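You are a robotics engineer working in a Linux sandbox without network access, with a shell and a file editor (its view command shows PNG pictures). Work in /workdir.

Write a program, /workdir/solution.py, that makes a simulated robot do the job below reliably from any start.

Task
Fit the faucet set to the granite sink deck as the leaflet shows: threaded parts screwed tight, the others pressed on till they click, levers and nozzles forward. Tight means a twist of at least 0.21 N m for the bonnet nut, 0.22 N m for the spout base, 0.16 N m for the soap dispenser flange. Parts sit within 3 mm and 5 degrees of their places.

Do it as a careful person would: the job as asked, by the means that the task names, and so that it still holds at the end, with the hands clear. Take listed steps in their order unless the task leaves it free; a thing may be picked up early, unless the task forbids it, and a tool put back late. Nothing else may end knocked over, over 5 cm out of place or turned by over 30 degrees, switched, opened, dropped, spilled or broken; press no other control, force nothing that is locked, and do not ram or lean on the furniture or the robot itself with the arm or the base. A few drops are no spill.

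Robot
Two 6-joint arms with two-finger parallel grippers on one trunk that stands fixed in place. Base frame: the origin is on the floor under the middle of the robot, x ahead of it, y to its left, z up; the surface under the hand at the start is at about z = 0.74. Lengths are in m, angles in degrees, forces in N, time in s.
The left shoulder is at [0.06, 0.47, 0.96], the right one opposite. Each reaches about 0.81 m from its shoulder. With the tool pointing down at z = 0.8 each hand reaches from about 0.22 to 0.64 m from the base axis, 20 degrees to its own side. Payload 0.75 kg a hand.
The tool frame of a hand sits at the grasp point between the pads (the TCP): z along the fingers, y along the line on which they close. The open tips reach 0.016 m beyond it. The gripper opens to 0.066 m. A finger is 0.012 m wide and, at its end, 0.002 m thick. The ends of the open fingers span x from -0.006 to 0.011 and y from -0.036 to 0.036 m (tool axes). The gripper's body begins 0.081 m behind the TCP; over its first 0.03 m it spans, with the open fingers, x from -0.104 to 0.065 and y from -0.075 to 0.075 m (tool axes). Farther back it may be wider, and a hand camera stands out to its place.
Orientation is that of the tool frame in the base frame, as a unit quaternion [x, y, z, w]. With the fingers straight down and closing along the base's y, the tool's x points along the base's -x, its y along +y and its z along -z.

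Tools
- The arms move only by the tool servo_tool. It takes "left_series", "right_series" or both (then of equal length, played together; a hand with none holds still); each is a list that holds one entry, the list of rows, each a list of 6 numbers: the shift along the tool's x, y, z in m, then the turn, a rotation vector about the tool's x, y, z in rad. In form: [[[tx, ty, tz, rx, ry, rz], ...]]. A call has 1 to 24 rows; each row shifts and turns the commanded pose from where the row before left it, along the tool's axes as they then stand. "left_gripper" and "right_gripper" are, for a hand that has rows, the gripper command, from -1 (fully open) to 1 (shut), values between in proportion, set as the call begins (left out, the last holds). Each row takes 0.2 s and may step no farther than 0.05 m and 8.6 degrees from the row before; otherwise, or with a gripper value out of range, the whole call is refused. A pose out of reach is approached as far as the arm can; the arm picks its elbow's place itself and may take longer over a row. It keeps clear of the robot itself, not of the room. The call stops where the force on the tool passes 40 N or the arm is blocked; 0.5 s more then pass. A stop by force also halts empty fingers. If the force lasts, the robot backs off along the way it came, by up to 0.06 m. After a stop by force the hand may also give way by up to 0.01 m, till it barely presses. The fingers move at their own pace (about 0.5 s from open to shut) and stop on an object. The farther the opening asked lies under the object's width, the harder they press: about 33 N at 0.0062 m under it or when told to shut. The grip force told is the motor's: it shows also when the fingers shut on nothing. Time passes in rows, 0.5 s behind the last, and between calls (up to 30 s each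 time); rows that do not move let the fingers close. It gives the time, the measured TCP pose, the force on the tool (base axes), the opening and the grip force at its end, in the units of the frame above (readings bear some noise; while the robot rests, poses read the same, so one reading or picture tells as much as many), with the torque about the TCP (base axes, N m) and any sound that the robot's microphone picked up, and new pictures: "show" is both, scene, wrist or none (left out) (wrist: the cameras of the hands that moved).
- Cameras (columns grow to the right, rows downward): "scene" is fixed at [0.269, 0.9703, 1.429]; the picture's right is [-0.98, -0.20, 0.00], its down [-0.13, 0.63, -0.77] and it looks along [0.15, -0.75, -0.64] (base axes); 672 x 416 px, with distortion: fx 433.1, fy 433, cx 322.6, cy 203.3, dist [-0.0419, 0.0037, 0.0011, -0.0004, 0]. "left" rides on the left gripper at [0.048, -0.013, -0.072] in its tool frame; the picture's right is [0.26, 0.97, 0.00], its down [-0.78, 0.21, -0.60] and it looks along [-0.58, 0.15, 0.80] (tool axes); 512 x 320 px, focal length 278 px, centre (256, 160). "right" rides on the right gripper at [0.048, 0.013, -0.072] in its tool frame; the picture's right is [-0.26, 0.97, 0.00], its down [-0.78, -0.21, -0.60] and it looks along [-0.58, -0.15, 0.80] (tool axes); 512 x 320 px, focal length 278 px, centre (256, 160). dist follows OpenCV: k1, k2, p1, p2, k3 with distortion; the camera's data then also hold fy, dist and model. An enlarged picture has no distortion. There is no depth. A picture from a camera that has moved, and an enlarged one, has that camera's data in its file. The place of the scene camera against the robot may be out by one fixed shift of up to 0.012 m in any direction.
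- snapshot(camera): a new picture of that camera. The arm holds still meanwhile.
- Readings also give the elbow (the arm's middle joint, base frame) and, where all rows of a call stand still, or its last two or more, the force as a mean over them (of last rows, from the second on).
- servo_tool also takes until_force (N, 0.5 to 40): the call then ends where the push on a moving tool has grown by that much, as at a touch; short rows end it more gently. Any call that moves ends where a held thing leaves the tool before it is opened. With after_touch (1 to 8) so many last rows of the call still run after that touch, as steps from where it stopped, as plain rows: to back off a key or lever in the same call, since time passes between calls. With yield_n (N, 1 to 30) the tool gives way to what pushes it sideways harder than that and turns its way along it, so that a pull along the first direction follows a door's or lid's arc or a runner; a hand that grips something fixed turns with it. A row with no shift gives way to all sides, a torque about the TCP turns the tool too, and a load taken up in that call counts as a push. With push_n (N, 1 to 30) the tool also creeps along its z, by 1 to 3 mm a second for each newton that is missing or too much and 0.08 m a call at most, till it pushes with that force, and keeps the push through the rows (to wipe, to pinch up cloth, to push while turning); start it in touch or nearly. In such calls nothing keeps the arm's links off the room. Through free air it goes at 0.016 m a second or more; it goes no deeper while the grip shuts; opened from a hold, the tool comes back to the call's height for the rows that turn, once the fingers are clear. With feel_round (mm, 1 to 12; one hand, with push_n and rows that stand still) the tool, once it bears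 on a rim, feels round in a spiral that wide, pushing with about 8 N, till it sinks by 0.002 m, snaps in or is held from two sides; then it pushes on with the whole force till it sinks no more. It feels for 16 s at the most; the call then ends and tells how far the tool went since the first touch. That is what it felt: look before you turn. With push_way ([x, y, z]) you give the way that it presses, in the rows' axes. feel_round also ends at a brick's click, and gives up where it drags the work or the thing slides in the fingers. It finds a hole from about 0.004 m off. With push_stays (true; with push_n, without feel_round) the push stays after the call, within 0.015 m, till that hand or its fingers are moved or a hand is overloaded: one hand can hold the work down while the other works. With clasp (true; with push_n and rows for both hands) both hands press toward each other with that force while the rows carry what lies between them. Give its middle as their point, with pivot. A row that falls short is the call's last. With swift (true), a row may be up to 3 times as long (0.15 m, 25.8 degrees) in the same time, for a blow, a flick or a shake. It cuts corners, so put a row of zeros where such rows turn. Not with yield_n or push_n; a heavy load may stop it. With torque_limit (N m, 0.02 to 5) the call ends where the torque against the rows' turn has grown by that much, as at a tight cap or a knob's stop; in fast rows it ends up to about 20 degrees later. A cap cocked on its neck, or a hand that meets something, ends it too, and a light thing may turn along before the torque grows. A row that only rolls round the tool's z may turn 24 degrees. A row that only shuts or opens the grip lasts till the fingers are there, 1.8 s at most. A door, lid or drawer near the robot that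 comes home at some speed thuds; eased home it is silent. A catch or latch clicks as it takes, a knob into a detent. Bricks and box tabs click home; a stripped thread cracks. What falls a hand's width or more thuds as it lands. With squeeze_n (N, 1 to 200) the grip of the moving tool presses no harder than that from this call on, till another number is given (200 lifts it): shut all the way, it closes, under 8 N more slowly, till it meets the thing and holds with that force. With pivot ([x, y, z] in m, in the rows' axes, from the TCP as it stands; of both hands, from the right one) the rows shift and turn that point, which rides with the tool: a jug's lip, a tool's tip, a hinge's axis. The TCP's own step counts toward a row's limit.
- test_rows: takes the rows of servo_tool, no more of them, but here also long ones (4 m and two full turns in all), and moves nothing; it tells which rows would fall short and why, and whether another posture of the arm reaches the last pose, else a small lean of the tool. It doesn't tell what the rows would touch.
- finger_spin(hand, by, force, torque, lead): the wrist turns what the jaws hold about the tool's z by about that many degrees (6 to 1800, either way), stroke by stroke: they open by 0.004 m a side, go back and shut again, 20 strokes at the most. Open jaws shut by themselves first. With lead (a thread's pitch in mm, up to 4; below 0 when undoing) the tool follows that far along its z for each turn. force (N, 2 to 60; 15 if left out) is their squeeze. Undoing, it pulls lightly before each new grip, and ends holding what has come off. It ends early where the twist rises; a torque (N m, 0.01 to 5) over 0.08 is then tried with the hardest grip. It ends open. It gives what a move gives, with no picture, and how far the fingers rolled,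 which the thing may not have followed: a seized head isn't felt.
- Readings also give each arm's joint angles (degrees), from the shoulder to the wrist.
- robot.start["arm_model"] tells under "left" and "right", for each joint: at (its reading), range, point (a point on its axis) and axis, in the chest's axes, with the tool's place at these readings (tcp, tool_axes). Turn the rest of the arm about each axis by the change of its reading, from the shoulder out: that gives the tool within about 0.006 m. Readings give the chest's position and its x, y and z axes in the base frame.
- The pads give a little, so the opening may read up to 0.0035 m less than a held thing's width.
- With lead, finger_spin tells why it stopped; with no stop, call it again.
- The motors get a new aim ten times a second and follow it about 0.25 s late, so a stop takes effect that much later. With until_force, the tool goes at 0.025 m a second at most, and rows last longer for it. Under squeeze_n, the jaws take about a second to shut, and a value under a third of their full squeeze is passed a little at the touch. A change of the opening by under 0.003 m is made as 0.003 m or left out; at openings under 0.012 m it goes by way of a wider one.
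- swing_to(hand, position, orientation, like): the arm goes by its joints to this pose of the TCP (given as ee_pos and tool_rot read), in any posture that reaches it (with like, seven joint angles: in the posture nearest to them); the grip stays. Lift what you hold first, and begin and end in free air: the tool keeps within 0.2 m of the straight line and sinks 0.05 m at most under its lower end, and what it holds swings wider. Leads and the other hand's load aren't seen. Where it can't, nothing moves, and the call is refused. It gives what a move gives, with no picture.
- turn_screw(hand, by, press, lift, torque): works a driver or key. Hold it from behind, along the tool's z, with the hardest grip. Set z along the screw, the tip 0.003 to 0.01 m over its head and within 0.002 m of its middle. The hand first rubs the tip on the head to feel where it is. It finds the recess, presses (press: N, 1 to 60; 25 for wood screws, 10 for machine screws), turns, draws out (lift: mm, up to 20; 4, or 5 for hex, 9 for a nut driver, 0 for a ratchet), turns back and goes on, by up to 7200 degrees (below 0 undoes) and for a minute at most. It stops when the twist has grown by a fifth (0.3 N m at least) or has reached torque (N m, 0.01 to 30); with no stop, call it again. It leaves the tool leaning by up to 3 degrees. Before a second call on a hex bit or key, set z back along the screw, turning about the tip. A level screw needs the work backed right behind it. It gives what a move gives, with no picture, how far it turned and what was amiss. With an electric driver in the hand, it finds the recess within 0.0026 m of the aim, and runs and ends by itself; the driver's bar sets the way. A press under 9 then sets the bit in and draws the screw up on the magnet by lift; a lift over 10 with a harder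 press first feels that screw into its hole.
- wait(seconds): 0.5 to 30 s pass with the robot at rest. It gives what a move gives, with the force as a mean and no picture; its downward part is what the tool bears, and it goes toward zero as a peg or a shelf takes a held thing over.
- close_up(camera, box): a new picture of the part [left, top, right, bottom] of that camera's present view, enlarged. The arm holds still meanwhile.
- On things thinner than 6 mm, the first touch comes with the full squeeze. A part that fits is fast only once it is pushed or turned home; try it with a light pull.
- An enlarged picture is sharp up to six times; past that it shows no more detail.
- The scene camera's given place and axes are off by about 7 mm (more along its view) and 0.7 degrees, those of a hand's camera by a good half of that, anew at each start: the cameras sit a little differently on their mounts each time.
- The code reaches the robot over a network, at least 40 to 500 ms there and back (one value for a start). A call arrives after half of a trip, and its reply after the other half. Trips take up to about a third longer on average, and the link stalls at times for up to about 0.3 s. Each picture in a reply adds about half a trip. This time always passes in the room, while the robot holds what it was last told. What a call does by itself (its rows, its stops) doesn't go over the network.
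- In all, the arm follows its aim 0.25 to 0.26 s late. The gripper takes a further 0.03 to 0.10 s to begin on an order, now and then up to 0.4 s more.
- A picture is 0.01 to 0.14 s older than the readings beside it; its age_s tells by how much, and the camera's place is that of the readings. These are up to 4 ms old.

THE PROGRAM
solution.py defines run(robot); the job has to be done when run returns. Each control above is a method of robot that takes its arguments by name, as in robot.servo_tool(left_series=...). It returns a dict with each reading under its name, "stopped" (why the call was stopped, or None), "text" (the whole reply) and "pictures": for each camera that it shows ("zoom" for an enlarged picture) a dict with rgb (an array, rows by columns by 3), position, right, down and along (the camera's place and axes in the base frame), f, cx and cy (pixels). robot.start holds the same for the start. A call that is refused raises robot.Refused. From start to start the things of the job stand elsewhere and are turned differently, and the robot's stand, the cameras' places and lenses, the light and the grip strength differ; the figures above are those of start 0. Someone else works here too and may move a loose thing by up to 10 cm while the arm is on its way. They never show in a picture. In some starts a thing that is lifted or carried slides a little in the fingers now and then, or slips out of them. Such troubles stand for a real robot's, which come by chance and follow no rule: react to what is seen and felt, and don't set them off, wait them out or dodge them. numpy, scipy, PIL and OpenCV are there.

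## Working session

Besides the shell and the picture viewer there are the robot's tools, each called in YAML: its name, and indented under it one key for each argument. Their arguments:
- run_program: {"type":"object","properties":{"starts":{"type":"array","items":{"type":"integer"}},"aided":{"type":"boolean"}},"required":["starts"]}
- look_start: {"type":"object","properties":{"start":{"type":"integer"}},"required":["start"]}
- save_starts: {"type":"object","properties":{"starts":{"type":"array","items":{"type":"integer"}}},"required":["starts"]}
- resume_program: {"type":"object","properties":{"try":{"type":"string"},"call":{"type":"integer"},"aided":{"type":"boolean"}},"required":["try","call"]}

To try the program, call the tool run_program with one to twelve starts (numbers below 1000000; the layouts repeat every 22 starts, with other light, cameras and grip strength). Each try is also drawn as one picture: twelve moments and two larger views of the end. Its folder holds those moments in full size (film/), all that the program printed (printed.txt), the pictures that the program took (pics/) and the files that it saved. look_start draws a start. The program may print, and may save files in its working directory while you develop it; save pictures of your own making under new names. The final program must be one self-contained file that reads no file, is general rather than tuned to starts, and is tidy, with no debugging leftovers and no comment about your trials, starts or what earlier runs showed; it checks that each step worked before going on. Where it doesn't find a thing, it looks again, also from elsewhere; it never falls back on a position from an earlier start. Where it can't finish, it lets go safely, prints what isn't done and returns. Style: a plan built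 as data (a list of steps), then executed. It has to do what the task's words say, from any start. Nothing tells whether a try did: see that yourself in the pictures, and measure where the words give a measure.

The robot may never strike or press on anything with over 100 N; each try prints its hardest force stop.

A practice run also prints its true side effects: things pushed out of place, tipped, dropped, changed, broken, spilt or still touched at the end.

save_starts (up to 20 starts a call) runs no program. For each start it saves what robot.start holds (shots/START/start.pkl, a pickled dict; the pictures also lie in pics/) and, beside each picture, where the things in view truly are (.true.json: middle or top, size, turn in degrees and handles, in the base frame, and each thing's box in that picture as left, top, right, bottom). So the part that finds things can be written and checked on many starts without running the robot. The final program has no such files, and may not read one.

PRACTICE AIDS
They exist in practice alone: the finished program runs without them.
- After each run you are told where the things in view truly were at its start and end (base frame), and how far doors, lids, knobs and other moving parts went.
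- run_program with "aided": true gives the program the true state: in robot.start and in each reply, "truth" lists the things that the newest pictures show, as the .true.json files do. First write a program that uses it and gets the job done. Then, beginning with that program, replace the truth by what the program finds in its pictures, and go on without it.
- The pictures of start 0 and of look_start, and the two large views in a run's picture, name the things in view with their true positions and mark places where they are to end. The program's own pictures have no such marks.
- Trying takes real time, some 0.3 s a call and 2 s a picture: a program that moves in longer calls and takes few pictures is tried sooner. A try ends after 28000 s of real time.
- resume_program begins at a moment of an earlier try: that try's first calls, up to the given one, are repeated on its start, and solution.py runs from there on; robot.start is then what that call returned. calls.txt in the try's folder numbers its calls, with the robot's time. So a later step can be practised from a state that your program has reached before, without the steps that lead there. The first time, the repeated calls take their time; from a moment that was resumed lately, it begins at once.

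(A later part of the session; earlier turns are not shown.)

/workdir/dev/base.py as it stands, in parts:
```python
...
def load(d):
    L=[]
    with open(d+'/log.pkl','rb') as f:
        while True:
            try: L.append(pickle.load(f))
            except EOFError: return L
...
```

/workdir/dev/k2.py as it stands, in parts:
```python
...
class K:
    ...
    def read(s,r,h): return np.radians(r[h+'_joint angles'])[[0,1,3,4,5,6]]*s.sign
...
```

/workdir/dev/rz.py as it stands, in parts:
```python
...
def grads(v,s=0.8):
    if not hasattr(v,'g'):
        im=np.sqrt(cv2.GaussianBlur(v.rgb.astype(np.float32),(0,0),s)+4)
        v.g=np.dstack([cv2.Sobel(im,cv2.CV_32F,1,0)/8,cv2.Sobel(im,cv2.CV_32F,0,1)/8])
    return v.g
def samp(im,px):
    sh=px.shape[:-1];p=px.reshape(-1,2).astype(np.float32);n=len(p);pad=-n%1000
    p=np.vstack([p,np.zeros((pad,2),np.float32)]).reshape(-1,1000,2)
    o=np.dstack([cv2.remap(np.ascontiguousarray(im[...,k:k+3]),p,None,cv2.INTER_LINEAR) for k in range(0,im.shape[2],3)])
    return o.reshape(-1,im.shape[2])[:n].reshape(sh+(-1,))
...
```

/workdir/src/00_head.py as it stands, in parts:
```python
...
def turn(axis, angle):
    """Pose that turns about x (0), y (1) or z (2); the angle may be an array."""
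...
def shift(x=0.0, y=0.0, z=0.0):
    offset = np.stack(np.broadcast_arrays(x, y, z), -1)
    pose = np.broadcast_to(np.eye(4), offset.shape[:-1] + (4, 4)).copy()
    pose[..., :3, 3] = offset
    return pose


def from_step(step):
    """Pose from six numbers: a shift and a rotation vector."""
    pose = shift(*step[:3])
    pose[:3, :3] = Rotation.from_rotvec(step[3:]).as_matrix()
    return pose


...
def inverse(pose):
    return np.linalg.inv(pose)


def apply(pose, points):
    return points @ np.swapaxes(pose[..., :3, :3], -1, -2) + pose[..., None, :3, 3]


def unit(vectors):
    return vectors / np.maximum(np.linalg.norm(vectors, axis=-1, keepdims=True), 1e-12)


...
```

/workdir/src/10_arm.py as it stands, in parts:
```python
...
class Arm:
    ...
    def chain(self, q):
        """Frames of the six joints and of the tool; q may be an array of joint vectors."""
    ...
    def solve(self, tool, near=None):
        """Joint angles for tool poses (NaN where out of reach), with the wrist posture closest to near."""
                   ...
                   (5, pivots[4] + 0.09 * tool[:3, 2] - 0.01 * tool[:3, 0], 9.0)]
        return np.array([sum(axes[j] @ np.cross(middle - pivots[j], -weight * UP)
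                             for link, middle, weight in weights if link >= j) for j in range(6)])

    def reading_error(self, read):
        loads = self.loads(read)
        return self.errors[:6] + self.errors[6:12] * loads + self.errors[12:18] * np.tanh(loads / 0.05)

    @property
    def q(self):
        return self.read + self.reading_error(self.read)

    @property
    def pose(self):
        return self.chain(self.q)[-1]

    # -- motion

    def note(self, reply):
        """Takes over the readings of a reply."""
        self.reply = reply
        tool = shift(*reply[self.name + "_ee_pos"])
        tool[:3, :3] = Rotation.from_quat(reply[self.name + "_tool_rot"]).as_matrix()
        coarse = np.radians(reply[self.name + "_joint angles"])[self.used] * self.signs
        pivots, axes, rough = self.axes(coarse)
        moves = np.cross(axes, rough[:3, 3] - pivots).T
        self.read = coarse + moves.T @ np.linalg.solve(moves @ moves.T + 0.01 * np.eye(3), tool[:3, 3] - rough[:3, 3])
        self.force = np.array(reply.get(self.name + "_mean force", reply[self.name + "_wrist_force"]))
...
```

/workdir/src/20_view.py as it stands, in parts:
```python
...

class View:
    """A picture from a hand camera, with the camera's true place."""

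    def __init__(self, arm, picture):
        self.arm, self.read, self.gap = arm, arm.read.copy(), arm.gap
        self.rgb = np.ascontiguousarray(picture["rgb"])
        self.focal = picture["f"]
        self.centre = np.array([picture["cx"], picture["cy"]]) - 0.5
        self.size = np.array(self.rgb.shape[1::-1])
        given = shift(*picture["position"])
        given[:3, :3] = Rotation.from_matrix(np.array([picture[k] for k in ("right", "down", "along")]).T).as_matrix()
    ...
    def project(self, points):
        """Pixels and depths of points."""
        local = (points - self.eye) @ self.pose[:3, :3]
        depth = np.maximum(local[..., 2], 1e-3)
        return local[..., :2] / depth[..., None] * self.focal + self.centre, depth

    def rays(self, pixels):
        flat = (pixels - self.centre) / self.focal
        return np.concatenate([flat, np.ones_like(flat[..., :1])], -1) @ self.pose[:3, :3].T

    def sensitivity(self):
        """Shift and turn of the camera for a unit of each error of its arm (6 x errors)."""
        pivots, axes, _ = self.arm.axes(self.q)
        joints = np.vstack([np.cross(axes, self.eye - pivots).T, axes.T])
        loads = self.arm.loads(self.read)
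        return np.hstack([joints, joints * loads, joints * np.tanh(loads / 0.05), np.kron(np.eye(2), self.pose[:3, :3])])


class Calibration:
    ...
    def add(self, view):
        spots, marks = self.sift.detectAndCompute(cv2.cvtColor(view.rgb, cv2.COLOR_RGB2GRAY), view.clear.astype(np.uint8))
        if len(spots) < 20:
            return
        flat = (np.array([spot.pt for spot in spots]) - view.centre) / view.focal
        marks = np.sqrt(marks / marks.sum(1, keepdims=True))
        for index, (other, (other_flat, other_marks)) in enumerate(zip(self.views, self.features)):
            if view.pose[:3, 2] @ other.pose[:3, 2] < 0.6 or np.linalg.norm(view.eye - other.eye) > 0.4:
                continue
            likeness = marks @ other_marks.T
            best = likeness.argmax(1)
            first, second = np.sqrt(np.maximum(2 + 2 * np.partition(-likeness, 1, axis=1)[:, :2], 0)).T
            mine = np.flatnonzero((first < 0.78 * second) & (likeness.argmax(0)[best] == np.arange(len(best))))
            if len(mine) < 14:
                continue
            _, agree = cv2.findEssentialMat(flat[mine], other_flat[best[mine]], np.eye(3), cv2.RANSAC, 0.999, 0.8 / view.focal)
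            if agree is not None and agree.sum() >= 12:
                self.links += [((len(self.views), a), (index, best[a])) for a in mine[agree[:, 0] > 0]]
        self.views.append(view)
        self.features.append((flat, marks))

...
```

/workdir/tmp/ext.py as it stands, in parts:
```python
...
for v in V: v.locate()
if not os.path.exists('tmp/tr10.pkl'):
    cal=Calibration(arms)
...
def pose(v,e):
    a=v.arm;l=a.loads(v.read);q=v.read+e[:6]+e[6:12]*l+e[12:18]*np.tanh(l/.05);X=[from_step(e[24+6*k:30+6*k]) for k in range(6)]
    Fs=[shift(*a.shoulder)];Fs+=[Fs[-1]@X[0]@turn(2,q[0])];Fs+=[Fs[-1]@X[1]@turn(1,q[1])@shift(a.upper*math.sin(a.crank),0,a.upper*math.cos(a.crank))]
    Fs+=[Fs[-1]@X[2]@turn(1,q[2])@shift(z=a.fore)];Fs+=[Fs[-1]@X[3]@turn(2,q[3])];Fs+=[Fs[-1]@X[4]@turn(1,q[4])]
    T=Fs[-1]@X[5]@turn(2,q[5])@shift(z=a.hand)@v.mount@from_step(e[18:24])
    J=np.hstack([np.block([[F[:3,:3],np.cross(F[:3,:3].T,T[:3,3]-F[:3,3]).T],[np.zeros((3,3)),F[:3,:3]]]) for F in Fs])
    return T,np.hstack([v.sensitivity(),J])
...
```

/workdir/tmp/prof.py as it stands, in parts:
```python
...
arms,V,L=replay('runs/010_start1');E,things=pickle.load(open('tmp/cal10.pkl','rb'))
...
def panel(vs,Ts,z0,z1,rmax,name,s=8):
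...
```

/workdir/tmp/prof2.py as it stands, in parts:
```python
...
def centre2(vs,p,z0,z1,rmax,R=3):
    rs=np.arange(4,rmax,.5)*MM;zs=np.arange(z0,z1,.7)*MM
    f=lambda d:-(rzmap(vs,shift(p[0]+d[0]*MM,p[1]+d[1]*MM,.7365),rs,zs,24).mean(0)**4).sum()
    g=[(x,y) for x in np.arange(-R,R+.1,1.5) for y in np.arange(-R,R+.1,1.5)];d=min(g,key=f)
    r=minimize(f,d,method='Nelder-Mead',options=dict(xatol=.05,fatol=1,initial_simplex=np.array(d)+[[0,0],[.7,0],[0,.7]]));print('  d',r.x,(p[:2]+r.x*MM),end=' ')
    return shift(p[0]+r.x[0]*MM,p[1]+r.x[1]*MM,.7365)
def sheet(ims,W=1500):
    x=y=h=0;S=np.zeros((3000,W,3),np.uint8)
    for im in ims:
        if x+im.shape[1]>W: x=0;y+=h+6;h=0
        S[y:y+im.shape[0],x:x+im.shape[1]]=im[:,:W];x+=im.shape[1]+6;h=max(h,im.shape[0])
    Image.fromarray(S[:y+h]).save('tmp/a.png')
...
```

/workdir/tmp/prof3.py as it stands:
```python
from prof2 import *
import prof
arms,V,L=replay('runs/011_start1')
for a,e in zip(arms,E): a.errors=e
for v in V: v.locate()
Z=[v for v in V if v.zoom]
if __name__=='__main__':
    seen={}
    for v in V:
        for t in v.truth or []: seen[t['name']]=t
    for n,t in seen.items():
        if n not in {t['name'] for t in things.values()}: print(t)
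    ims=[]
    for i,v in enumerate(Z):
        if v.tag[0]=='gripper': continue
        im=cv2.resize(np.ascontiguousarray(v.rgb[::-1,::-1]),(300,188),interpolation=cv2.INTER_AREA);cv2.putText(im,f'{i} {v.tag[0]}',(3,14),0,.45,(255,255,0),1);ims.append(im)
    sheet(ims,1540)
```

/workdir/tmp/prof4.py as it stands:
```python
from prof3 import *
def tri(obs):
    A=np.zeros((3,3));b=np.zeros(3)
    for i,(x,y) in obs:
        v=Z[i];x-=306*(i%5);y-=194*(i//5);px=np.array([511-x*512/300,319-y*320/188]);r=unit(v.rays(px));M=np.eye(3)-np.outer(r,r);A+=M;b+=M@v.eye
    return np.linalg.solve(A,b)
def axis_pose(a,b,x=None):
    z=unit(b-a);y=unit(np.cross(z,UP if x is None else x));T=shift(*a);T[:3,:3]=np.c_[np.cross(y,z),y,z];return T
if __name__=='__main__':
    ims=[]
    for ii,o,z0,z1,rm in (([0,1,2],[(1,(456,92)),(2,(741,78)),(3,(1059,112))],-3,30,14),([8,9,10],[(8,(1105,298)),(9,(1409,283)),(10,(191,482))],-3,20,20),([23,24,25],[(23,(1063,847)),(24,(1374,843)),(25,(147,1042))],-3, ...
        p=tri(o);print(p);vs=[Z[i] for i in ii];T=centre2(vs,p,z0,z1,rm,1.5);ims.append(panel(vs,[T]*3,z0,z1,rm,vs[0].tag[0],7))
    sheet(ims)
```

View /workdir/tmp/a.png

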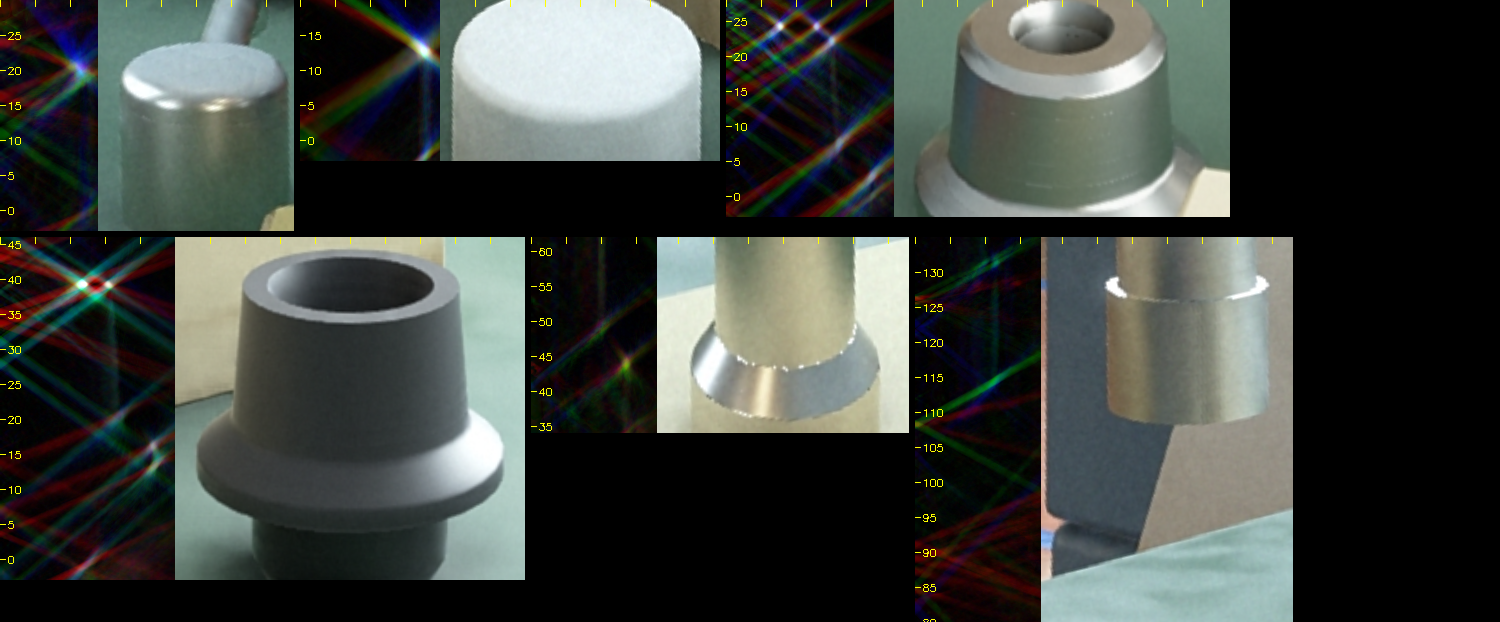

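```bash
cd /workdir; cat > tmp/prof5.py <<'E'
from prof4 import *
def plane(v,T,x0,x1,z0,z1,s=5,face=False):
    """picture resampled on the x-z plane of T (z to the right if long)"""
    xs=np.arange(x0*s,x1*s)/s*MM;zs=np.arange(z1*s,z0*s,-1)/s*MM
    u=unit(np.cross(T[:3,2],v.eye-T[:3,3])) if face else T[:3,0]
    im=np.ascontiguousarray(samp(v.rgb,v.project(T[:3,3]+xs[None,:,None]*u+zs[:,None,None]*T[:3,2])[0]));g=im.copy()
    for z in range(z0,z1):
        if z%10==0: cv2.line(g,(0,(z1-z)*s),(9999,(z1-z)*s),(255,255,0));cv2.putText(im,str(z),(2,(z1-z)*s-2),0,.35,(255,60,0))
    for x in range(x0,x1):
        if x%10==0: cv2.line(g,((x-x0)*s,0),((x-x0)*s,9999),(255,255,0));cv2.putText(im,str(x),((x-x0)*s+2,10),0,.35,(255,60,0))
    return cv2.addWeighted(im,.7,g,.3,0)
def silfit(vs,T,z0,z1,rm):
    rs=np.arange(2,rm,.3)*MM;zs=np.arange(z0,z1,1.)*MM
    def f(d):
        U=T@from_step(np.r_[d[:2]*MM,0,d[2:]*DEG,0]);M=[]
        for v in vs:
            u=unit(np.cross(U[:3,2],v.eye-U[:3,3]))
            for sg in(1,-1):
                g=samp(grads(v,1.2),v.project(U[:3,3]+sg*rs[None,:,None]*u+zs[:,None,None]*U[:3,2])[0]);e=np.linalg.norm(g,axis=-1);M.append(e/(e+.4))
        return -(np.mean(M,0)**4).sum()
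    r=minimize(f,np.zeros(4),method='Nelder-Mead',options=dict(xatol=.05,fatol=.1,initial_simplex=np.vstack([np.zeros(4),np.eye(4)])));print(r.x)
    return T@from_step(np.r_[r.x[:2]*MM,0,r.x[2:]*DEG,0])
if __name__=='__main__':
    ims=[]
    a=tri([(31,(521,1275)),(32,(832,1268)),(33,(1135,1278))]);b=tri([(31,(386,1245)),(32,(689,1247)),(33,(993,1241))]);print(a,b)
    if abs(a[2]-.739)>.004:
        def onz(i,x,y,z):
            v=Z[i];x-=306*(i%5);y-=194*(i//5);r=v.rays(np.array([511-x*512/300,319-y*320/188]));return v.eye+r*(z-v.eye[2])/r[2]
        a=onz(33,1135,1278,.739);b=onz(33,993,1241,.751);print(a,b)
    T=silfit(Z[31:34],axis_pose(a,b),0,78,13);ims+=[plane(Z[i],T,-14,14,-4,82,7,True) for i in (31,33)]
    a=tri([(0,(163,27)),(7,(775,258))]);b=tri([(4,(1388,131)),(5,(89,302)),(6,(472,338)),(7,(688,308))]);print(a,b)
    T=silfit(Z[4:8],axis_pose(a,b),0,48,24);ims+=[plane(Z[7],T,-24,24,-6,60,7,True)];print(T)
    ims.append(panel([Z[5],Z[6],Z[0]],[T]*3,-4,60,24,'cover',7))
    a=tri([(20,(97,901)),(22,(767,947)),(19,(1291,668))]);b=tri([(20,(180,829)),(22,(736,795)),(19,(1441,672))]);c=tri([(19,(1436,696)),(20,(201,852)),(22,(780,806))]);print(a,b,c)
    T=silfit(Z[19:23],axis_pose(a,b,c-b),0,80,17);ims+=[plane(Z[22],T,-22,38,-4,116,5)];print(T)
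    T=shift(.385,.2256,.7355);c=tri([(2,(838,92)),(3,(1101,21))]);print(c);T=T@turn(2,math.atan2(c[1]-.2256,c[0]-.385));ims.append(plane(Z[2],T,-14,60,-2,32,7))
    import prof
    P=prof.Z
    T=shift(.4171,-.0359,.7365)@turn(2,(-63-90+.5)*DEG);ims+=[plane(P[i],T,-18,70,-2,38,6) for i in(46,)]
    T=shift(.7231,.4304,.7365)@turn(2,180.3*DEG);ims.append(plane(P[15],T,-20,130,20,220,3))
    sheet(ims,1600)
E
time python3 tmp/prof5.py
```

```text
[ 0.7373 -0.3328  0.7368] [ 0.7268 -0.2577  0.7498]
[ 0.326  -0.264   0.2991 -0.07  ]
[0.3954 0.1125 0.7614] [0.3462 0.0927 0.7567]
[ 0.6915 -0.005   0.6822 -0.7513]
[[-0.0938 -0.3853 -0.918   0.3954]
 [-0.0379  0.9228 -0.3834  0.1125]
 [ 0.9949 -0.0011 -0.1012  0.7621]
 [ 0.      0.      0.      1.    ]]
cover (21.0,53.7:0.27) (20.4,52.7:0.28) (20.4,22.1:0.28) (19.1,20.9:0.28) (20.4,20.4:0.26) (18.0,18.4:0.27) (19.9,17.0:0.26) (19.0,16.0:0.25) (19.4,14.9:0.27) (21.0,13.0:0.26) (19.4,12.0:0.29) (18.6,11.1:0.28) (20.4,11.1:0.27) (19.1,10.0:0.26)
[0.425  0.2452 0.746 ] [0.5199 0.1946 0.7557] [0.4952 0.176  0.7517]
[-0.4313 -0.0208  0.4368  0.182 ]
[[-0.4636  0.1314  0.8763  0.4252]
 [-0.8806  0.0417 -0.4721  0.2456]
 [-0.0986 -0.9905  0.0964  0.7461]
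 [ 0.      0.      0.      1.    ]]
[0.3817 0.1706 0.7493]
real	0m9.524s
user	0m7.676s
sys	0m1.341s
```

View /workdir/tmp/a.png

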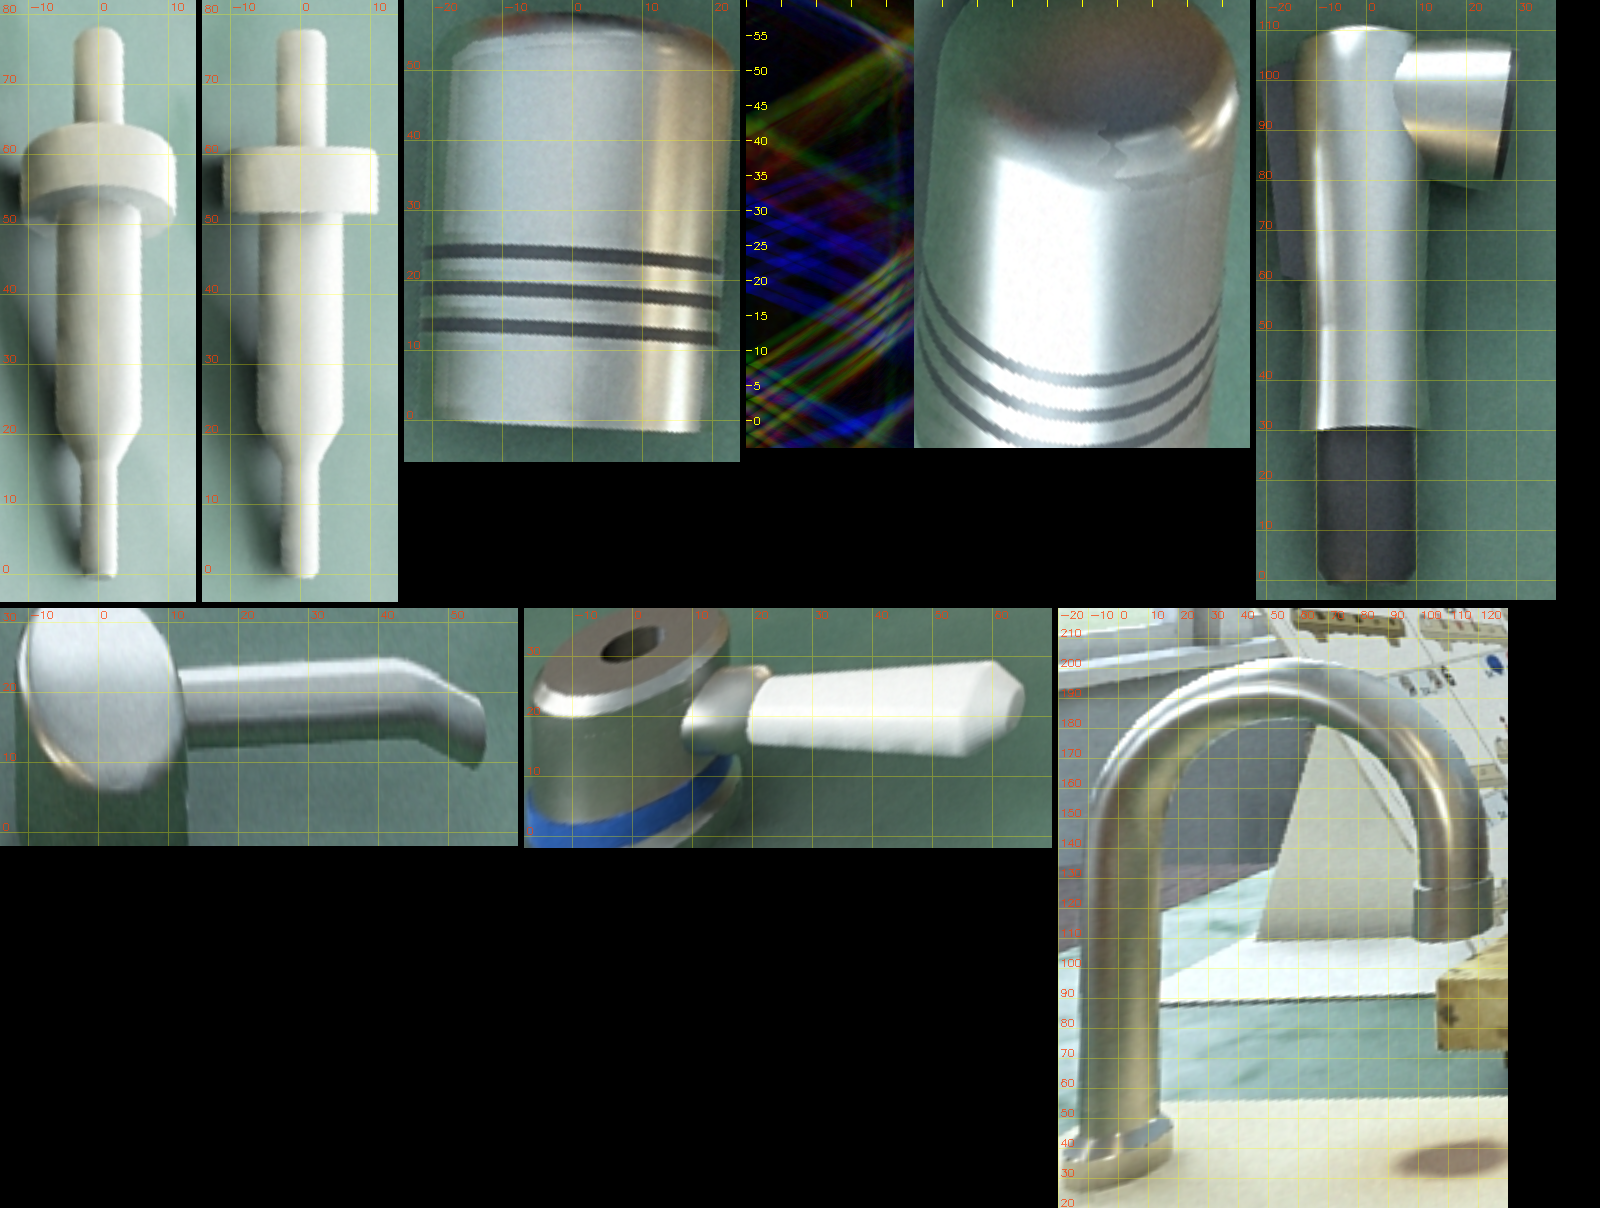

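```bash
cd /workdir; cat > tmp/prof6.py <<'E'
from prof5 import *
G=[v for v in Z if v.tag[0]=='gripper'];A={a.name:a for a in arms}
def tool(v): a=A[v.tag[1]];return a.chain(v.tag[2]+a.reading_error(v.tag[2]))[-1]
ims=[]
for k,v in enumerate(G): print(k,v.tag[1],v.tag[3],apply(inverse(tool(v)),v.eye[None])[0])
def bright(im): return (255*(im/255.)**.6).astype(np.uint8)
ims.append(plane(G[8],tool(G[8]),-40,40,-70,22,6))
ims.append(plane(G[0],tool(G[0])@shift(y=-.033),-40,40,-70,22,6))
ims.append(plane(G[2],tool(G[2])@turn(2,90*DEG),-55,55,-70,22,5))
ims.append(plane(G[9],tool(G[9]),-120,80,-230,22,2))
ims.append(plane(G[3],tool(G[3])@turn(2,90*DEG),-90,90,-230,22,2))
ims.append(plane(G[10],tool(G[10])@turn(2,90*DEG),-35,35,-70,22,5))
ims.append(plane(G[13],tool(G[13]),-120,80,-230,22,2))
sheet([bright(i) for i in ims],1600)
E
time python3 tmp/prof6.py
```

```text
0 left 0.066 [ 0.1286 -0.42   -0.0136]
1 left 0.066 [ 0.1286 -0.42   -0.0135]
2 left 0.066 [-0.417  -0.1303 -0.0098]
3 left 0.066 [-0.417  -0.1303 -0.0097]
4 left 0.066 [ 0.4172  0.1308 -0.01  ]
5 left 0.066 [ 0.4172  0.1308 -0.01  ]
6 left 0.0204 [ 0.3869 -0.2013 -0.01  ]
7 left 0.0204 [ 0.3869 -0.2013 -0.01  ]
8 left 0.0 [ 0.1316 -0.4161 -0.0102]
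9 left 0.0 [ 0.1316 -0.4161 -0.0102]
10 left 0.0 [-0.416  -0.133  -0.0121]
11 left 0.0 [-0.416  -0.133  -0.0121]
12 right 0.066 [ 0.1279  0.4195 -0.0133]
13 right 0.066 [ 0.128   0.4195 -0.0132]
14 right 0.066 [-0.4161  0.135  -0.0115]
15 right 0.066 [-0.4161  0.135  -0.0114]
real	0m1.917s
user	0m1.903s
sys	0m0.176s
```

View /workdir/tmp/a.png

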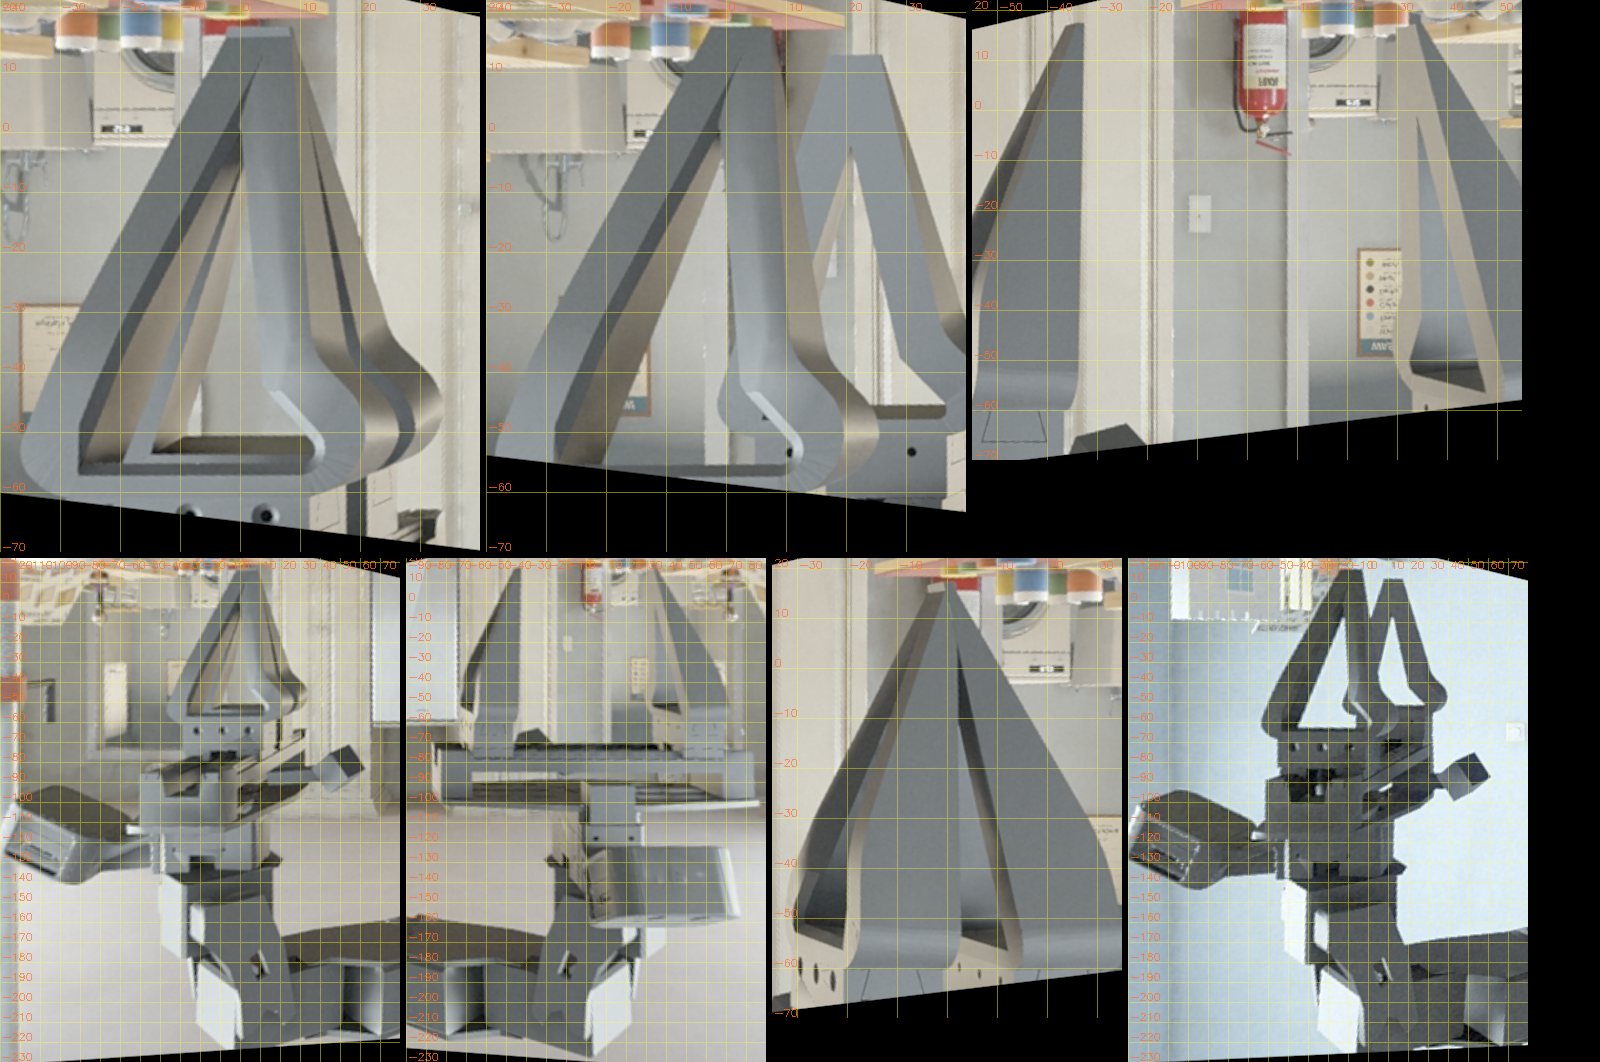

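```bash
cd /workdir
cat > tmp/prof7.py <<'E'
from prof5 import *
import prof
W=[v for v in prof.V+V if not v.zoom and v.tag=='cal']
def ortho(T,x0,x1,z0,z1,s,n):
    xs=np.arange(x0*s,x1*s)/s*MM;zs=np.arange(z1*s,z0*s,-1)/s*MM;P=T[:3,3]+xs[None,:,None]*T[:3,0]+zs[:,None,None]*T[:3,2];A=[]
    for v in W:
        if unit(v.eye-T[:3,3])@n<.35: continue
        p=v.project(P)[0];im=samp(v.rgb,p).astype(np.float32);im[samp(v.clear[...,None].astype(np.uint8),p)[...,0]==0]=np.nan;A.append(im)
    im=np.nan_to_num(np.nanmedian(A,0)).astype(np.uint8);g=im.copy()
    for z in range(z0,z1):
        if z%20==0: cv2.line(g,(0,int((z1-z)*s)),(9999,int((z1-z)*s)),(255,0,255));cv2.putText(im,str(z),(2,int((z1-z)*s-2)),0,.35,(255,60,0))
    for x in range(x0,x1):
        if x%20==0: cv2.line(g,(int((x-x0)*s),0),(int((x-x0)*s),9999),(255,0,255));cv2.putText(im,str(x),(int((x-x0)*s+2),10),0,.35,(255,60,0))
    return cv2.addWeighted(im,.75,g,.25,0)
D=shift(.6204,.1115,.8022)@turn(2,-91.08*DEG);flat=turn(0,-90*DEG)
ims=[ortho(D@flat,-260,260,-60,60,2.5,UP),ortho(D@shift(y=-.04),-260,260,-75,10,2.5,-D[:3,1])]
ims.append(ortho(shift(.5,-.258,.7745)@turn(2,-.5*DEG)@flat,-130,160,-70,70,2.5,UP))
ims.append(ortho(shift(.62,.43,.7735)@turn(2,.3*DEG)@flat,-130,160,-70,70,2.5,UP))
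sheet(ims,1500)
vi,seen,pof,fl=pickle.load(open('tmp/tr10.pkl','rb'));Ws=[prof.V[i] for i in vi]
r=np.array([unit(Ws[s].pose[:3,:3]@np.r_[f,1]) for s,f in zip(seen,fl)]);ey=np.array([Ws[s].eye for s in seen]);pp=lambda x:np.add.reduceat(x,np.flatnonzero(np.diff(pof,prepend=-1)))
A=np.eye(3)-r[:,:,None]*r[:,None];pts=np.linalg.solve(pp(A)+1e-7*np.eye(3),pp(A@ey[...,None]))[...,0]
q=pts[(pts[:,0]>.68)&(pts[:,0]<1.1)&(abs(pts[:,1]-.1)<.3)]
for z in np.arange(.74,1.1,.03):
    m=q[(q[:,2]>z)&(q[:,2]<z+.03)]
    if len(m)>3: print(round(z,2),len(m),np.percentile(m[:,0],[10,50,90]),np.percentile(m[:,1],[2,98]))
E
time python3 tmp/prof7.py 2>/dev/null
```

```text
0.74 50 [0.7339 0.7491 0.7656] [-0.1854  0.2072]
0.77 110 [0.7461 0.7644 0.7784] [-0.1881  0.2007]
0.8 84 [0.7698 0.7847 0.7978] [-0.1747  0.2055]
0.83 85 [0.7828 0.8042 0.8194] [-0.1624  0.1795]
0.86 71 [0.7625 0.821  0.8343] [-0.1845  0.2116]
0.89 81 [0.8273 0.8378 0.849 ] [-0.189   0.2033]
0.92 63 [0.8398 0.8501 0.8626] [-0.1494  0.2075]
0.95 39 [0.8626 0.8736 0.8809] [-0.0976  0.209 ]
0.98 33 [0.8754 0.8807 0.8908] [0.0275 0.2062]
real	0m20.294s
user	0m18.059s
sys	0m2.931s
```

View /workdir/tmp/a.png

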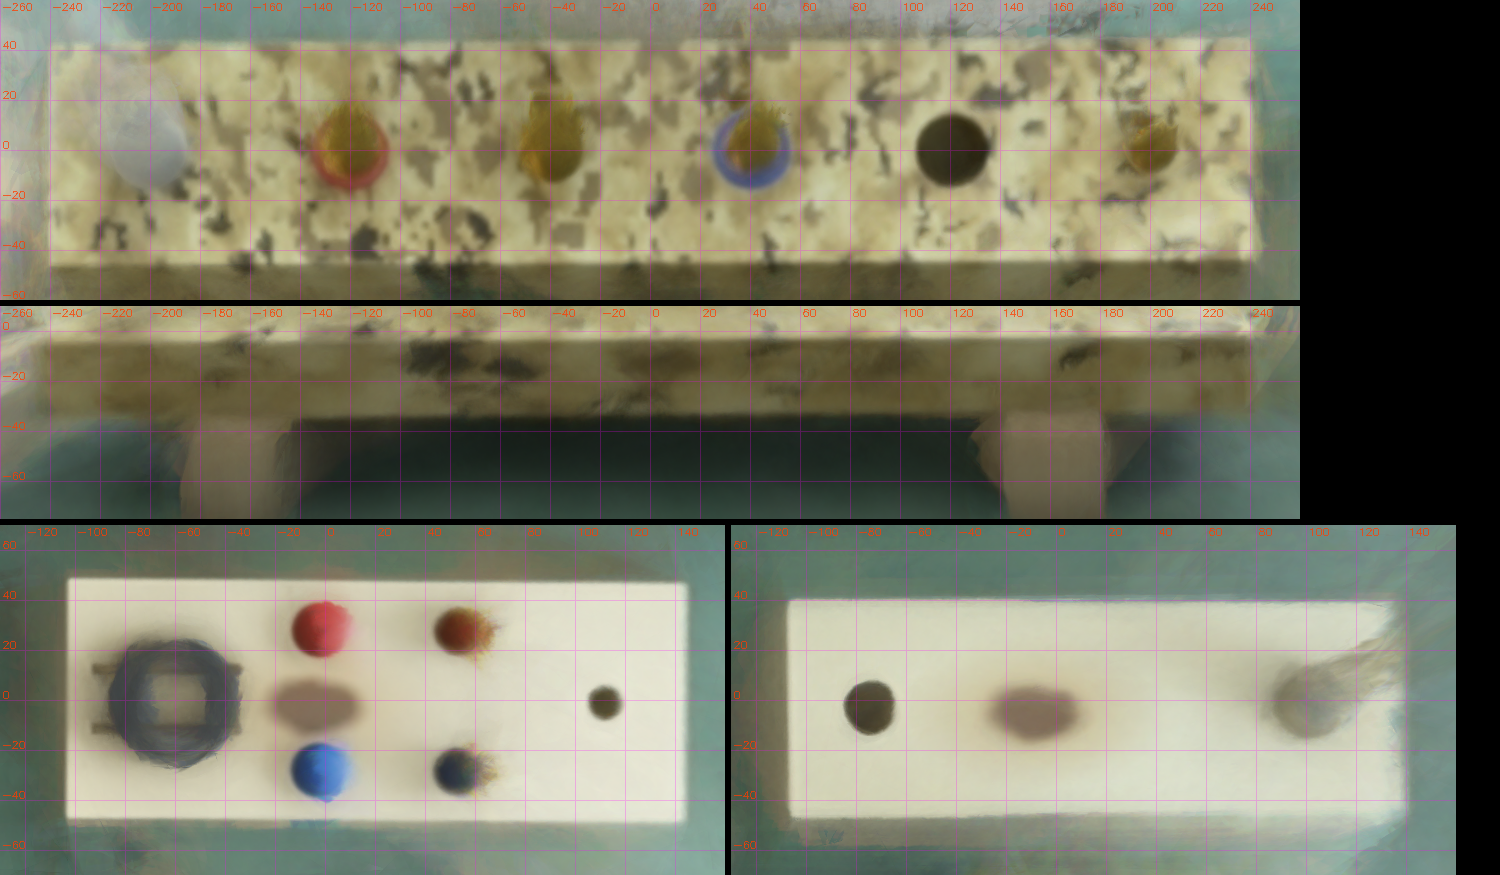

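```bash
cd /workdir; cat > src/15_shapes.py <<'E'
# ---------------------------------------------------------------- shape models

def lathe(*profile, sides=48, pose=np.eye(4)):
    """Rings of a body of revolution (a prism, with few sides) and the finish between each two of them.

    The profile lists (radius, height) in mm, outward from the bottom and then up. A word among
    them names the finish from there on.
    """
    corners, finishes, finish = [], [], None
    for item in profile:
        if isinstance(item, str):
            finish = item
        else:
            corners.append(item)
            finishes.append(finish)
    radius, height = np.array(corners, float).T[..., None] * MM
    angles = (np.arange(sides) + 0.5) * 2 * math.pi / sides
    radius = radius / (math.cos(math.pi / sides) if sides < 8 else 1)
    return apply(pose, np.stack([radius * np.cos(angles), radius * np.sin(angles), height + 0 * angles], -1)), finishes[1:]


def block(finish, x, y, z):
    """A box between the given limits (mm)."""
    stretch = np.diag([(x[1] - x[0]) / 2, (y[1] - y[0]) / 2, 1, 1])
    return lathe(finish, (0, z[0]), (1, z[0]), (1, z[1]), (0, z[1]), sides=4,
                 pose=shift(np.mean(x) * MM, np.mean(y) * MM) @ stretch)


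def tube(finish, radius, path):
    """A round tube along a path of (x, z) in mm."""
    path = np.array(path, float)
    along = np.gradient(path, axis=0)
    frames = shift(path[:, 0] * MM, 0, path[:, 1] * MM) @ turn(1, np.arctan2(along[:, 0], along[:, 1]))
    rings = apply(frames, lathe(finish, (radius, 0))[0][0])
    ends = np.broadcast_to(frames[[0, -1], None, :3, 3], rings[:2].shape)
    return np.concatenate([ends[:1], rings, ends[1:]]), [finish] * (len(path) + 1)


def sideways(height, rise=0.0):
    """Pose for a branch that leaves the axis forward at a height (mm), rising by so many degrees."""
    return shift(z=height * MM) @ turn(1, (90 - rise) * DEG)


class Shape:
    """Edges, surface and volume of a thing made of several solids."""

    def __init__(self, *solids):
        corners = np.vstack([rings.reshape(-1, 3) for rings, _ in solids])
        self.low, self.high = corners.min(0), corners.max(0)
        self.middle, self.radius = (self.low + self.high) / 2, np.linalg.norm(self.high - self.low) / 2
        self.cell = max(0.8 * MM, self.radius / 110)
        self.spacing = 2.5 * self.cell
        edges, faces = [], []
        for rings, finishes in solids:
            after, finishes = np.roll(rings, -1, 1), np.array(finishes)
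            normals = unit(np.cross(after[1:] - rings[:-1], rings[1:] - after[:-1]))
            painted = finishes[1:] != finishes[:-1]
            for k in range(len(finishes)):
                edges.append(self.sample_edges(rings[k], rings[k + 1], normals[k], np.roll(normals[k], 1, 0), False))
                faces.append(self.sample_faces(rings[k:k + 2], after[k:k + 2], normals[k], finishes[k]))
                if k:
                    edges.append(self.sample_edges(rings[k], after[k], normals[k - 1], normals[k], painted[k - 1]))
        self.points, self.tangents, self.sides, self.sharp = map(np.concatenate, zip(*edges))
        surface, normals, finishes = map(np.concatenate, zip(*faces))
        cells = self.cells(surface)
        self.solid = np.zeros(cells.max(0) + 2, bool)
        self.solid[tuple(cells.T)] = True
        self.solid = ndimage.binary_fill_holes(self.solid)
        kept = np.unique(cells // 2, axis=0, return_index=True)[1]
        self.surface, self.normals, self.finishes = surface[kept], normals[kept], finishes[kept]

    def sample_edges(self, starts, ends, one_side, other_side, painted):
        """Points along mesh edges, their directions, the normals on both sides, and which are always drawn."""
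        steps = np.linalg.norm(ends - starts, axis=1) / self.spacing
        joined = np.allclose(starts[1:], ends[:-1])
        counts = np.diff(np.rint(np.cumsum(steps)), prepend=0) if joined else np.ceil(steps - 0.3)
        edge = np.repeat(np.arange(len(starts)), counts.astype(int))
        share = (np.arange(len(edge)) - np.searchsorted(edge, edge) + 0.5) / counts[edge]
        sharp = painted | ((one_side * other_side).sum(1) < math.cos(22 * DEG))
        return (starts[edge] + share[:, None] * (ends - starts)[edge], unit(ends - starts)[edge],
                np.stack([one_side, other_side], 1)[edge], sharp[edge])

    def sample_faces(self, firsts, seconds, normals, finish):
        def shares(lengths):
            return np.linspace(0, 1, int(np.linalg.norm(lengths, axis=-1).max() / self.cell * 1.2) + 2)[:, None, None, None]

        rims = firsts + shares(seconds - firsts) * (seconds - firsts)
        points = rims[:, 0] + shares(rims[:, 1] - rims[:, 0]) * (rims[:, 1] - rims[:, 0])
        return points.reshape(-1, 3), np.broadcast_to(normals, points.shape).reshape(-1, 3), np.full(points.size // 3, finish)

    def cells(self, points):
        return np.floor((points - self.low) / self.cell + 1.5).astype(int)

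    def hides(self, points, eye):
        """Which of the points lie behind or in this shape, as seen from the eye (all in its own frame)."""
        ways = eye - points + 1e-9
        limits = np.sort((np.array([self.low, self.high])[:, None] - points) / ways, 0)
        enter, leave = np.maximum(limits[0].max(1), 0), np.minimum(limits[1].min(1), 1)
        hidden = enter < leave
        shares = np.linspace(enter[hidden], leave[hidden], 40)[..., None]
        cells = self.cells(points[hidden] + shares * ways[hidden])
        hidden[hidden] = self.solid[cells[..., 0], cells[..., 1], cells[..., 2]].any(0)
        return hidden

    def outline(self, eye):
        """Indices of the edge points that are seen as edges from the eye."""
        facing = (self.sides @ unit(eye - self.points)[..., None])[..., 0] > 0
        drawn = np.flatnonzero(np.where(self.sharp, facing.any(1), facing[:, 0] != facing[:, 1]))
        return drawn[~self.hides(self.points[drawn] + 1.6 * self.cell * unit(self.sides[drawn].sum(1)), eye)]


def cartridge(colour):
    return Shape(lathe(colour, (0, 0), (6.8, 0), (8, 2), (8, 21), "brass", (11.5, 21), (11.5, 24), (6.3, 24), colour,
                       (6.3, 34.3), (5.2, 36), (4, 36), "brass", (4, 54.6), (2.9, 56), (0, 56)))


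def lever(colour):
    return Shape(lathe("chrome", (0, 18), (4.5, 18), (4.5, 0), (15, 0), (15, 4.6), (14, 7.9), colour, (13.9, 12.3), "chrome",
                       (13.5, 30.2), (11.9, 32), (4.5, 32), (4.5, 23), (0, 23)),
                 lathe("chrome", (0, 10), (5.7, 10), (5.7, 20), (4.8, 21), "white", (7, 58), (3.5, 64), (0, 64), pose=sideways(18, 4)))


def button(colour):
    return Shape(lathe(colour, (0, 0), (3, 0), (4, 1.5), (4, 8), (11, 8), (11, 16.2), (9.8, 17.6), (0, 19)))


def stud(radius, height, ring=None):
    foot = [ring, (0, 0), (15.8, 0), (15.8, 1), (radius, 1), "brass"] if ring else ["brass", (0, 0), (radius, 0)]
    return Shape(lathe(*foot, (radius, height - 1.6), (radius - 0.9, height), (radius - 3, height), (radius - 3, 2), (0, 2)))


def build_shapes():
    """All shapes stand on z = 0 with levers and nozzles along +x; the deck has its top at z = 0."""
    bend = [(56 - 56 * math.cos(a), 136 + 56 * math.sin(a)) for a in np.linspace(0, math.pi, 19)]
    grooves = [item for z in (13, 18, 23) for item in ((20.5, z), "black", (20.5, z + 2), "chrome")]
    return {
        "deck": Shape(block("stone", (-45, 45), (-240, 240), (-30, 0)), block("stone", (-55, 55), (-178, -142), (-66, -30)),
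                      block("stone", (-55, 55), (142, 178), (-66, -30))),
        "air gap body": Shape(lathe("white", (0, 0), (15, 0), (15, 32), (13.8, 34), (11.8, 34), (11.8, 20), (5.1, 20),
                                    (5.1, 32), (3.4, 32), (3.4, 20), (0, 20))),
        "hot valve": stud(12, 22, "red"), "cold valve": stud(12, 22, "blue"), "spout stud": stud(13, 25), "soap stud": stud(10, 15),
        "sprayer hole": Shape(lathe("stone", (17, 0), (15, 0), (15, -30), (17, -30))),
        "tray": Shape(block("wood", (-124, 124), (-48, 48), (0, 38))),
        "stand": Shape(block("wood", (-124, 124), (-43.5, 43.5), (0, 38))),
        "gasket": Shape(lathe("black", (20, 0), (26, 0), (26, 3), (14, 3), (14, 0), (20, 0))),
        "red cartridge": cartridge("red"), "blue cartridge": cartridge("blue"),
        "hot lever": lever("red"), "cold lever": lever("blue"), "red button": button("red"), "blue button": button("blue"),
        "spout base": Shape(lathe("chrome", (13.5, 12), (13.5, 0), (26, 0), (26, 3.6), (20, 9), (18, 11.5), (18, 33.7), (15.1, 40),
                                  (11.6, 40), (10, 37.5), (10, 26), (13.5, 26), (13.5, 12))),
        "nut": Shape(lathe("brass", (13, 6), (13, 0), (16, 0), (16, 14.5), (14.5, 16), (11, 16), (11, 12), (13, 12), (13, 6), sides=6),
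                     lathe("brass", (12, 16), (7, 16), (7, 12), (12, 12))),
        "escutcheon": Shape(lathe("chrome", (20, 15), (20, 0), (25.8, 0), (25.8, 2.6), (23.1, 6), (22.5, 29), (18, 35.8), (7, 36),
                                  (7, 32.4), (20, 28), (20, 15))),
        "cap": Shape(lathe("white", (0, 12), (15.7, 12), (15.7, 0), (17.7, 0), (17.7, 14.8), (16.7, 16), (0, 16))),
        "cover": Shape(lathe("chrome", (0, 50), (18.5, 50), (18.5, 0), (20.5, 0), *grooves, (20.5, 51), (19.8, 53.4), (18.2, 55.2),
                             (16, 56.4), (9, 57.7), (0, 58))),
        "flange": Shape(lathe("chrome", (10.5, 8), (10.5, 0), (21, 0), (21, 2.8), (16.3, 7.4), (15, 21.8), (12.9, 24), (7.7, 24),
                              (6.7, 22), (6.7, 16), (10.5, 16), (10.5, 8))),
        "holder": Shape(lathe("black", (10.5, 20), (10.5, 0), (12, 0), (14, 2.5), (14, 14), (21.7, 14), (21.7, 17), (17, 21), (15.4, 40),
                              (11.7, 40), (10.7, 38), (10.5, 20))),
        "pump": Shape(lathe("white", (0, 0), (2.6, 0), (2.6, 16), (6, 22), (6, 52), (11, 52), (11, 61), (3.5, 61), (3.5, 77),
                            (2.6, 78), (0, 78))),
        "pump head": Shape(lathe("chrome", (0, 12), (4, 12), (4, 0), (11.5, 0), (11.5, 20), (9.8, 21.7), (0, 22.5)),
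                           tube("chrome", 3.5, [(9, 17.5), (40, 19.3), (44, 19), (47, 17.6), (54, 14)])),
        "sprayer": Shape(lathe("black", (0, 0), (8, 0), (10, 3), (10, 30), "chrome", (12.5, 30), (11.7, 52), (13.3, 85), (13, 106),
                               (11, 109), (0, 111)),
                         lathe("chrome", (0, 0), (10, 0), (13.3, 27), "black", (13, 29), (0, 29), pose=sideways(96.5, -7)),
                         block("black", (-19, -10), (-5, 5), (60, 104))),
        "spout": Shape(lathe("brass", (0, 0), (7.5, 0), (9, 2.5), (9, 30), "chrome", (13.4, 30), (13.4, 36), (10, 41), (0, 41)),
                       tube("chrome", 10, [(0, 39), (0, 126), *bend, (112, 126), (112, 115)]),
                       lathe("chrome", (0, 104), (11.4, 104), (11.4, 120), (0, 120), pose=shift(x=112 * MM))),
    }
E
cat > src/25_tmp.py <<'E'
TABLE=0.74
E
python3 - <<'E'
import re
s=open('/workdir/src/20_view.py').read()
s=s.replace('''    def sensitivity(self):''','''    @property
    def clear(self):
        """Mask of the pixels that the hand's own fingers leave free."""
        mask = np.ones(self.rgb.shape[:2], np.uint8)
        for side in (1, -1):
            for piece in FINGER:
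                corners = (piece + [0, self.gap / 2, 0]) * [1, side, 1]
                pixels = np.clip(self.project(apply(self.tool, corners))[0], -2e4, 2e4)
                cv2.fillConvexPoly(mask, cv2.convexHull(pixels.astype(np.int32)), 0)
        return cv2.erode(mask, np.ones((9, 9), np.uint8))

    def sensitivity(self):''').replace("view.clear.astype(np.uint8)","view.clear")
s=s.replace('''

class View:''','''
# One finger as convex pieces in the tool frame, from levels of (z, least x, greatest x, thickness) in mm.
FINGER_LEVELS = [(16.5, -2, 8, 2), (0, -10, 12, 8), (-35, -26, 20, 18), (-47, -31, 27, 22), (-58, -29, 21, 23)]
FINGER = [np.array([(x, y, z) for z, low, high, thickness in pair for x in (low, high) for y in (0, thickness)]) * MM
          for pair in zip(FINGER_LEVELS, FINGER_LEVELS[1:])]


class View:''',1)
open('/workdir/src/20_view.py','w').write(s)
E
cat > tmp/t.py <<'E'
from prof3 import *
t=time.time();S=build_shapes();print(time.time()-t,{k:(len(s.points),len(s.surface)) for k,s in S.items()})
ims=[]
for v in [v for v in V if v.tag==('self',)]:
    im=(255*(v.rgb/255.)**.6).astype(np.uint8);c=v.clear;im[cv2.morphologyEx(c,cv2.MORPH_GRADIENT,np.ones((2,2)))>0]=(255,0,0);ims.append(im)
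sheet([ims[i] for i in (0,3,4,6)],1040)
E
python3 tmp/t.py
```

```text
1.3454399108886719 {'deck': (1196, 7542), 'air gap body': (2761, 2680), 'hot valve': (2091, 1863), 'cold valve': (2091, 1863), 'spout stud': (2006, 1928), 'soap stud': (1335, 1001), 'sprayer hole': (910, 1474), 'tray': (854, 12706), 'stand': (848, 11866), 'gasket': (1020, 1556), 'red cartridge': (2202, 1350), 'blue cartridge': (2202, 1350), 'hot lever': (4097, 3022), 'cold lever': (4097, 3022), 'red button': (1096, 724), 'blue button': (1096, 724), 'spout base': (3162, 4872), 'nut': (880, 1980), 'escutcheon': (3029, 5530), 'cap': (1846, 2166), 'cover': (4377, 6827), 'flange': (2130, 2702), 'holder': (2867, 3786), 'pump': (2570, 1511), 'pump head': (2880, 1740), 'sprayer': (5113, 6130), 'spout': (8093, 5799)}
```

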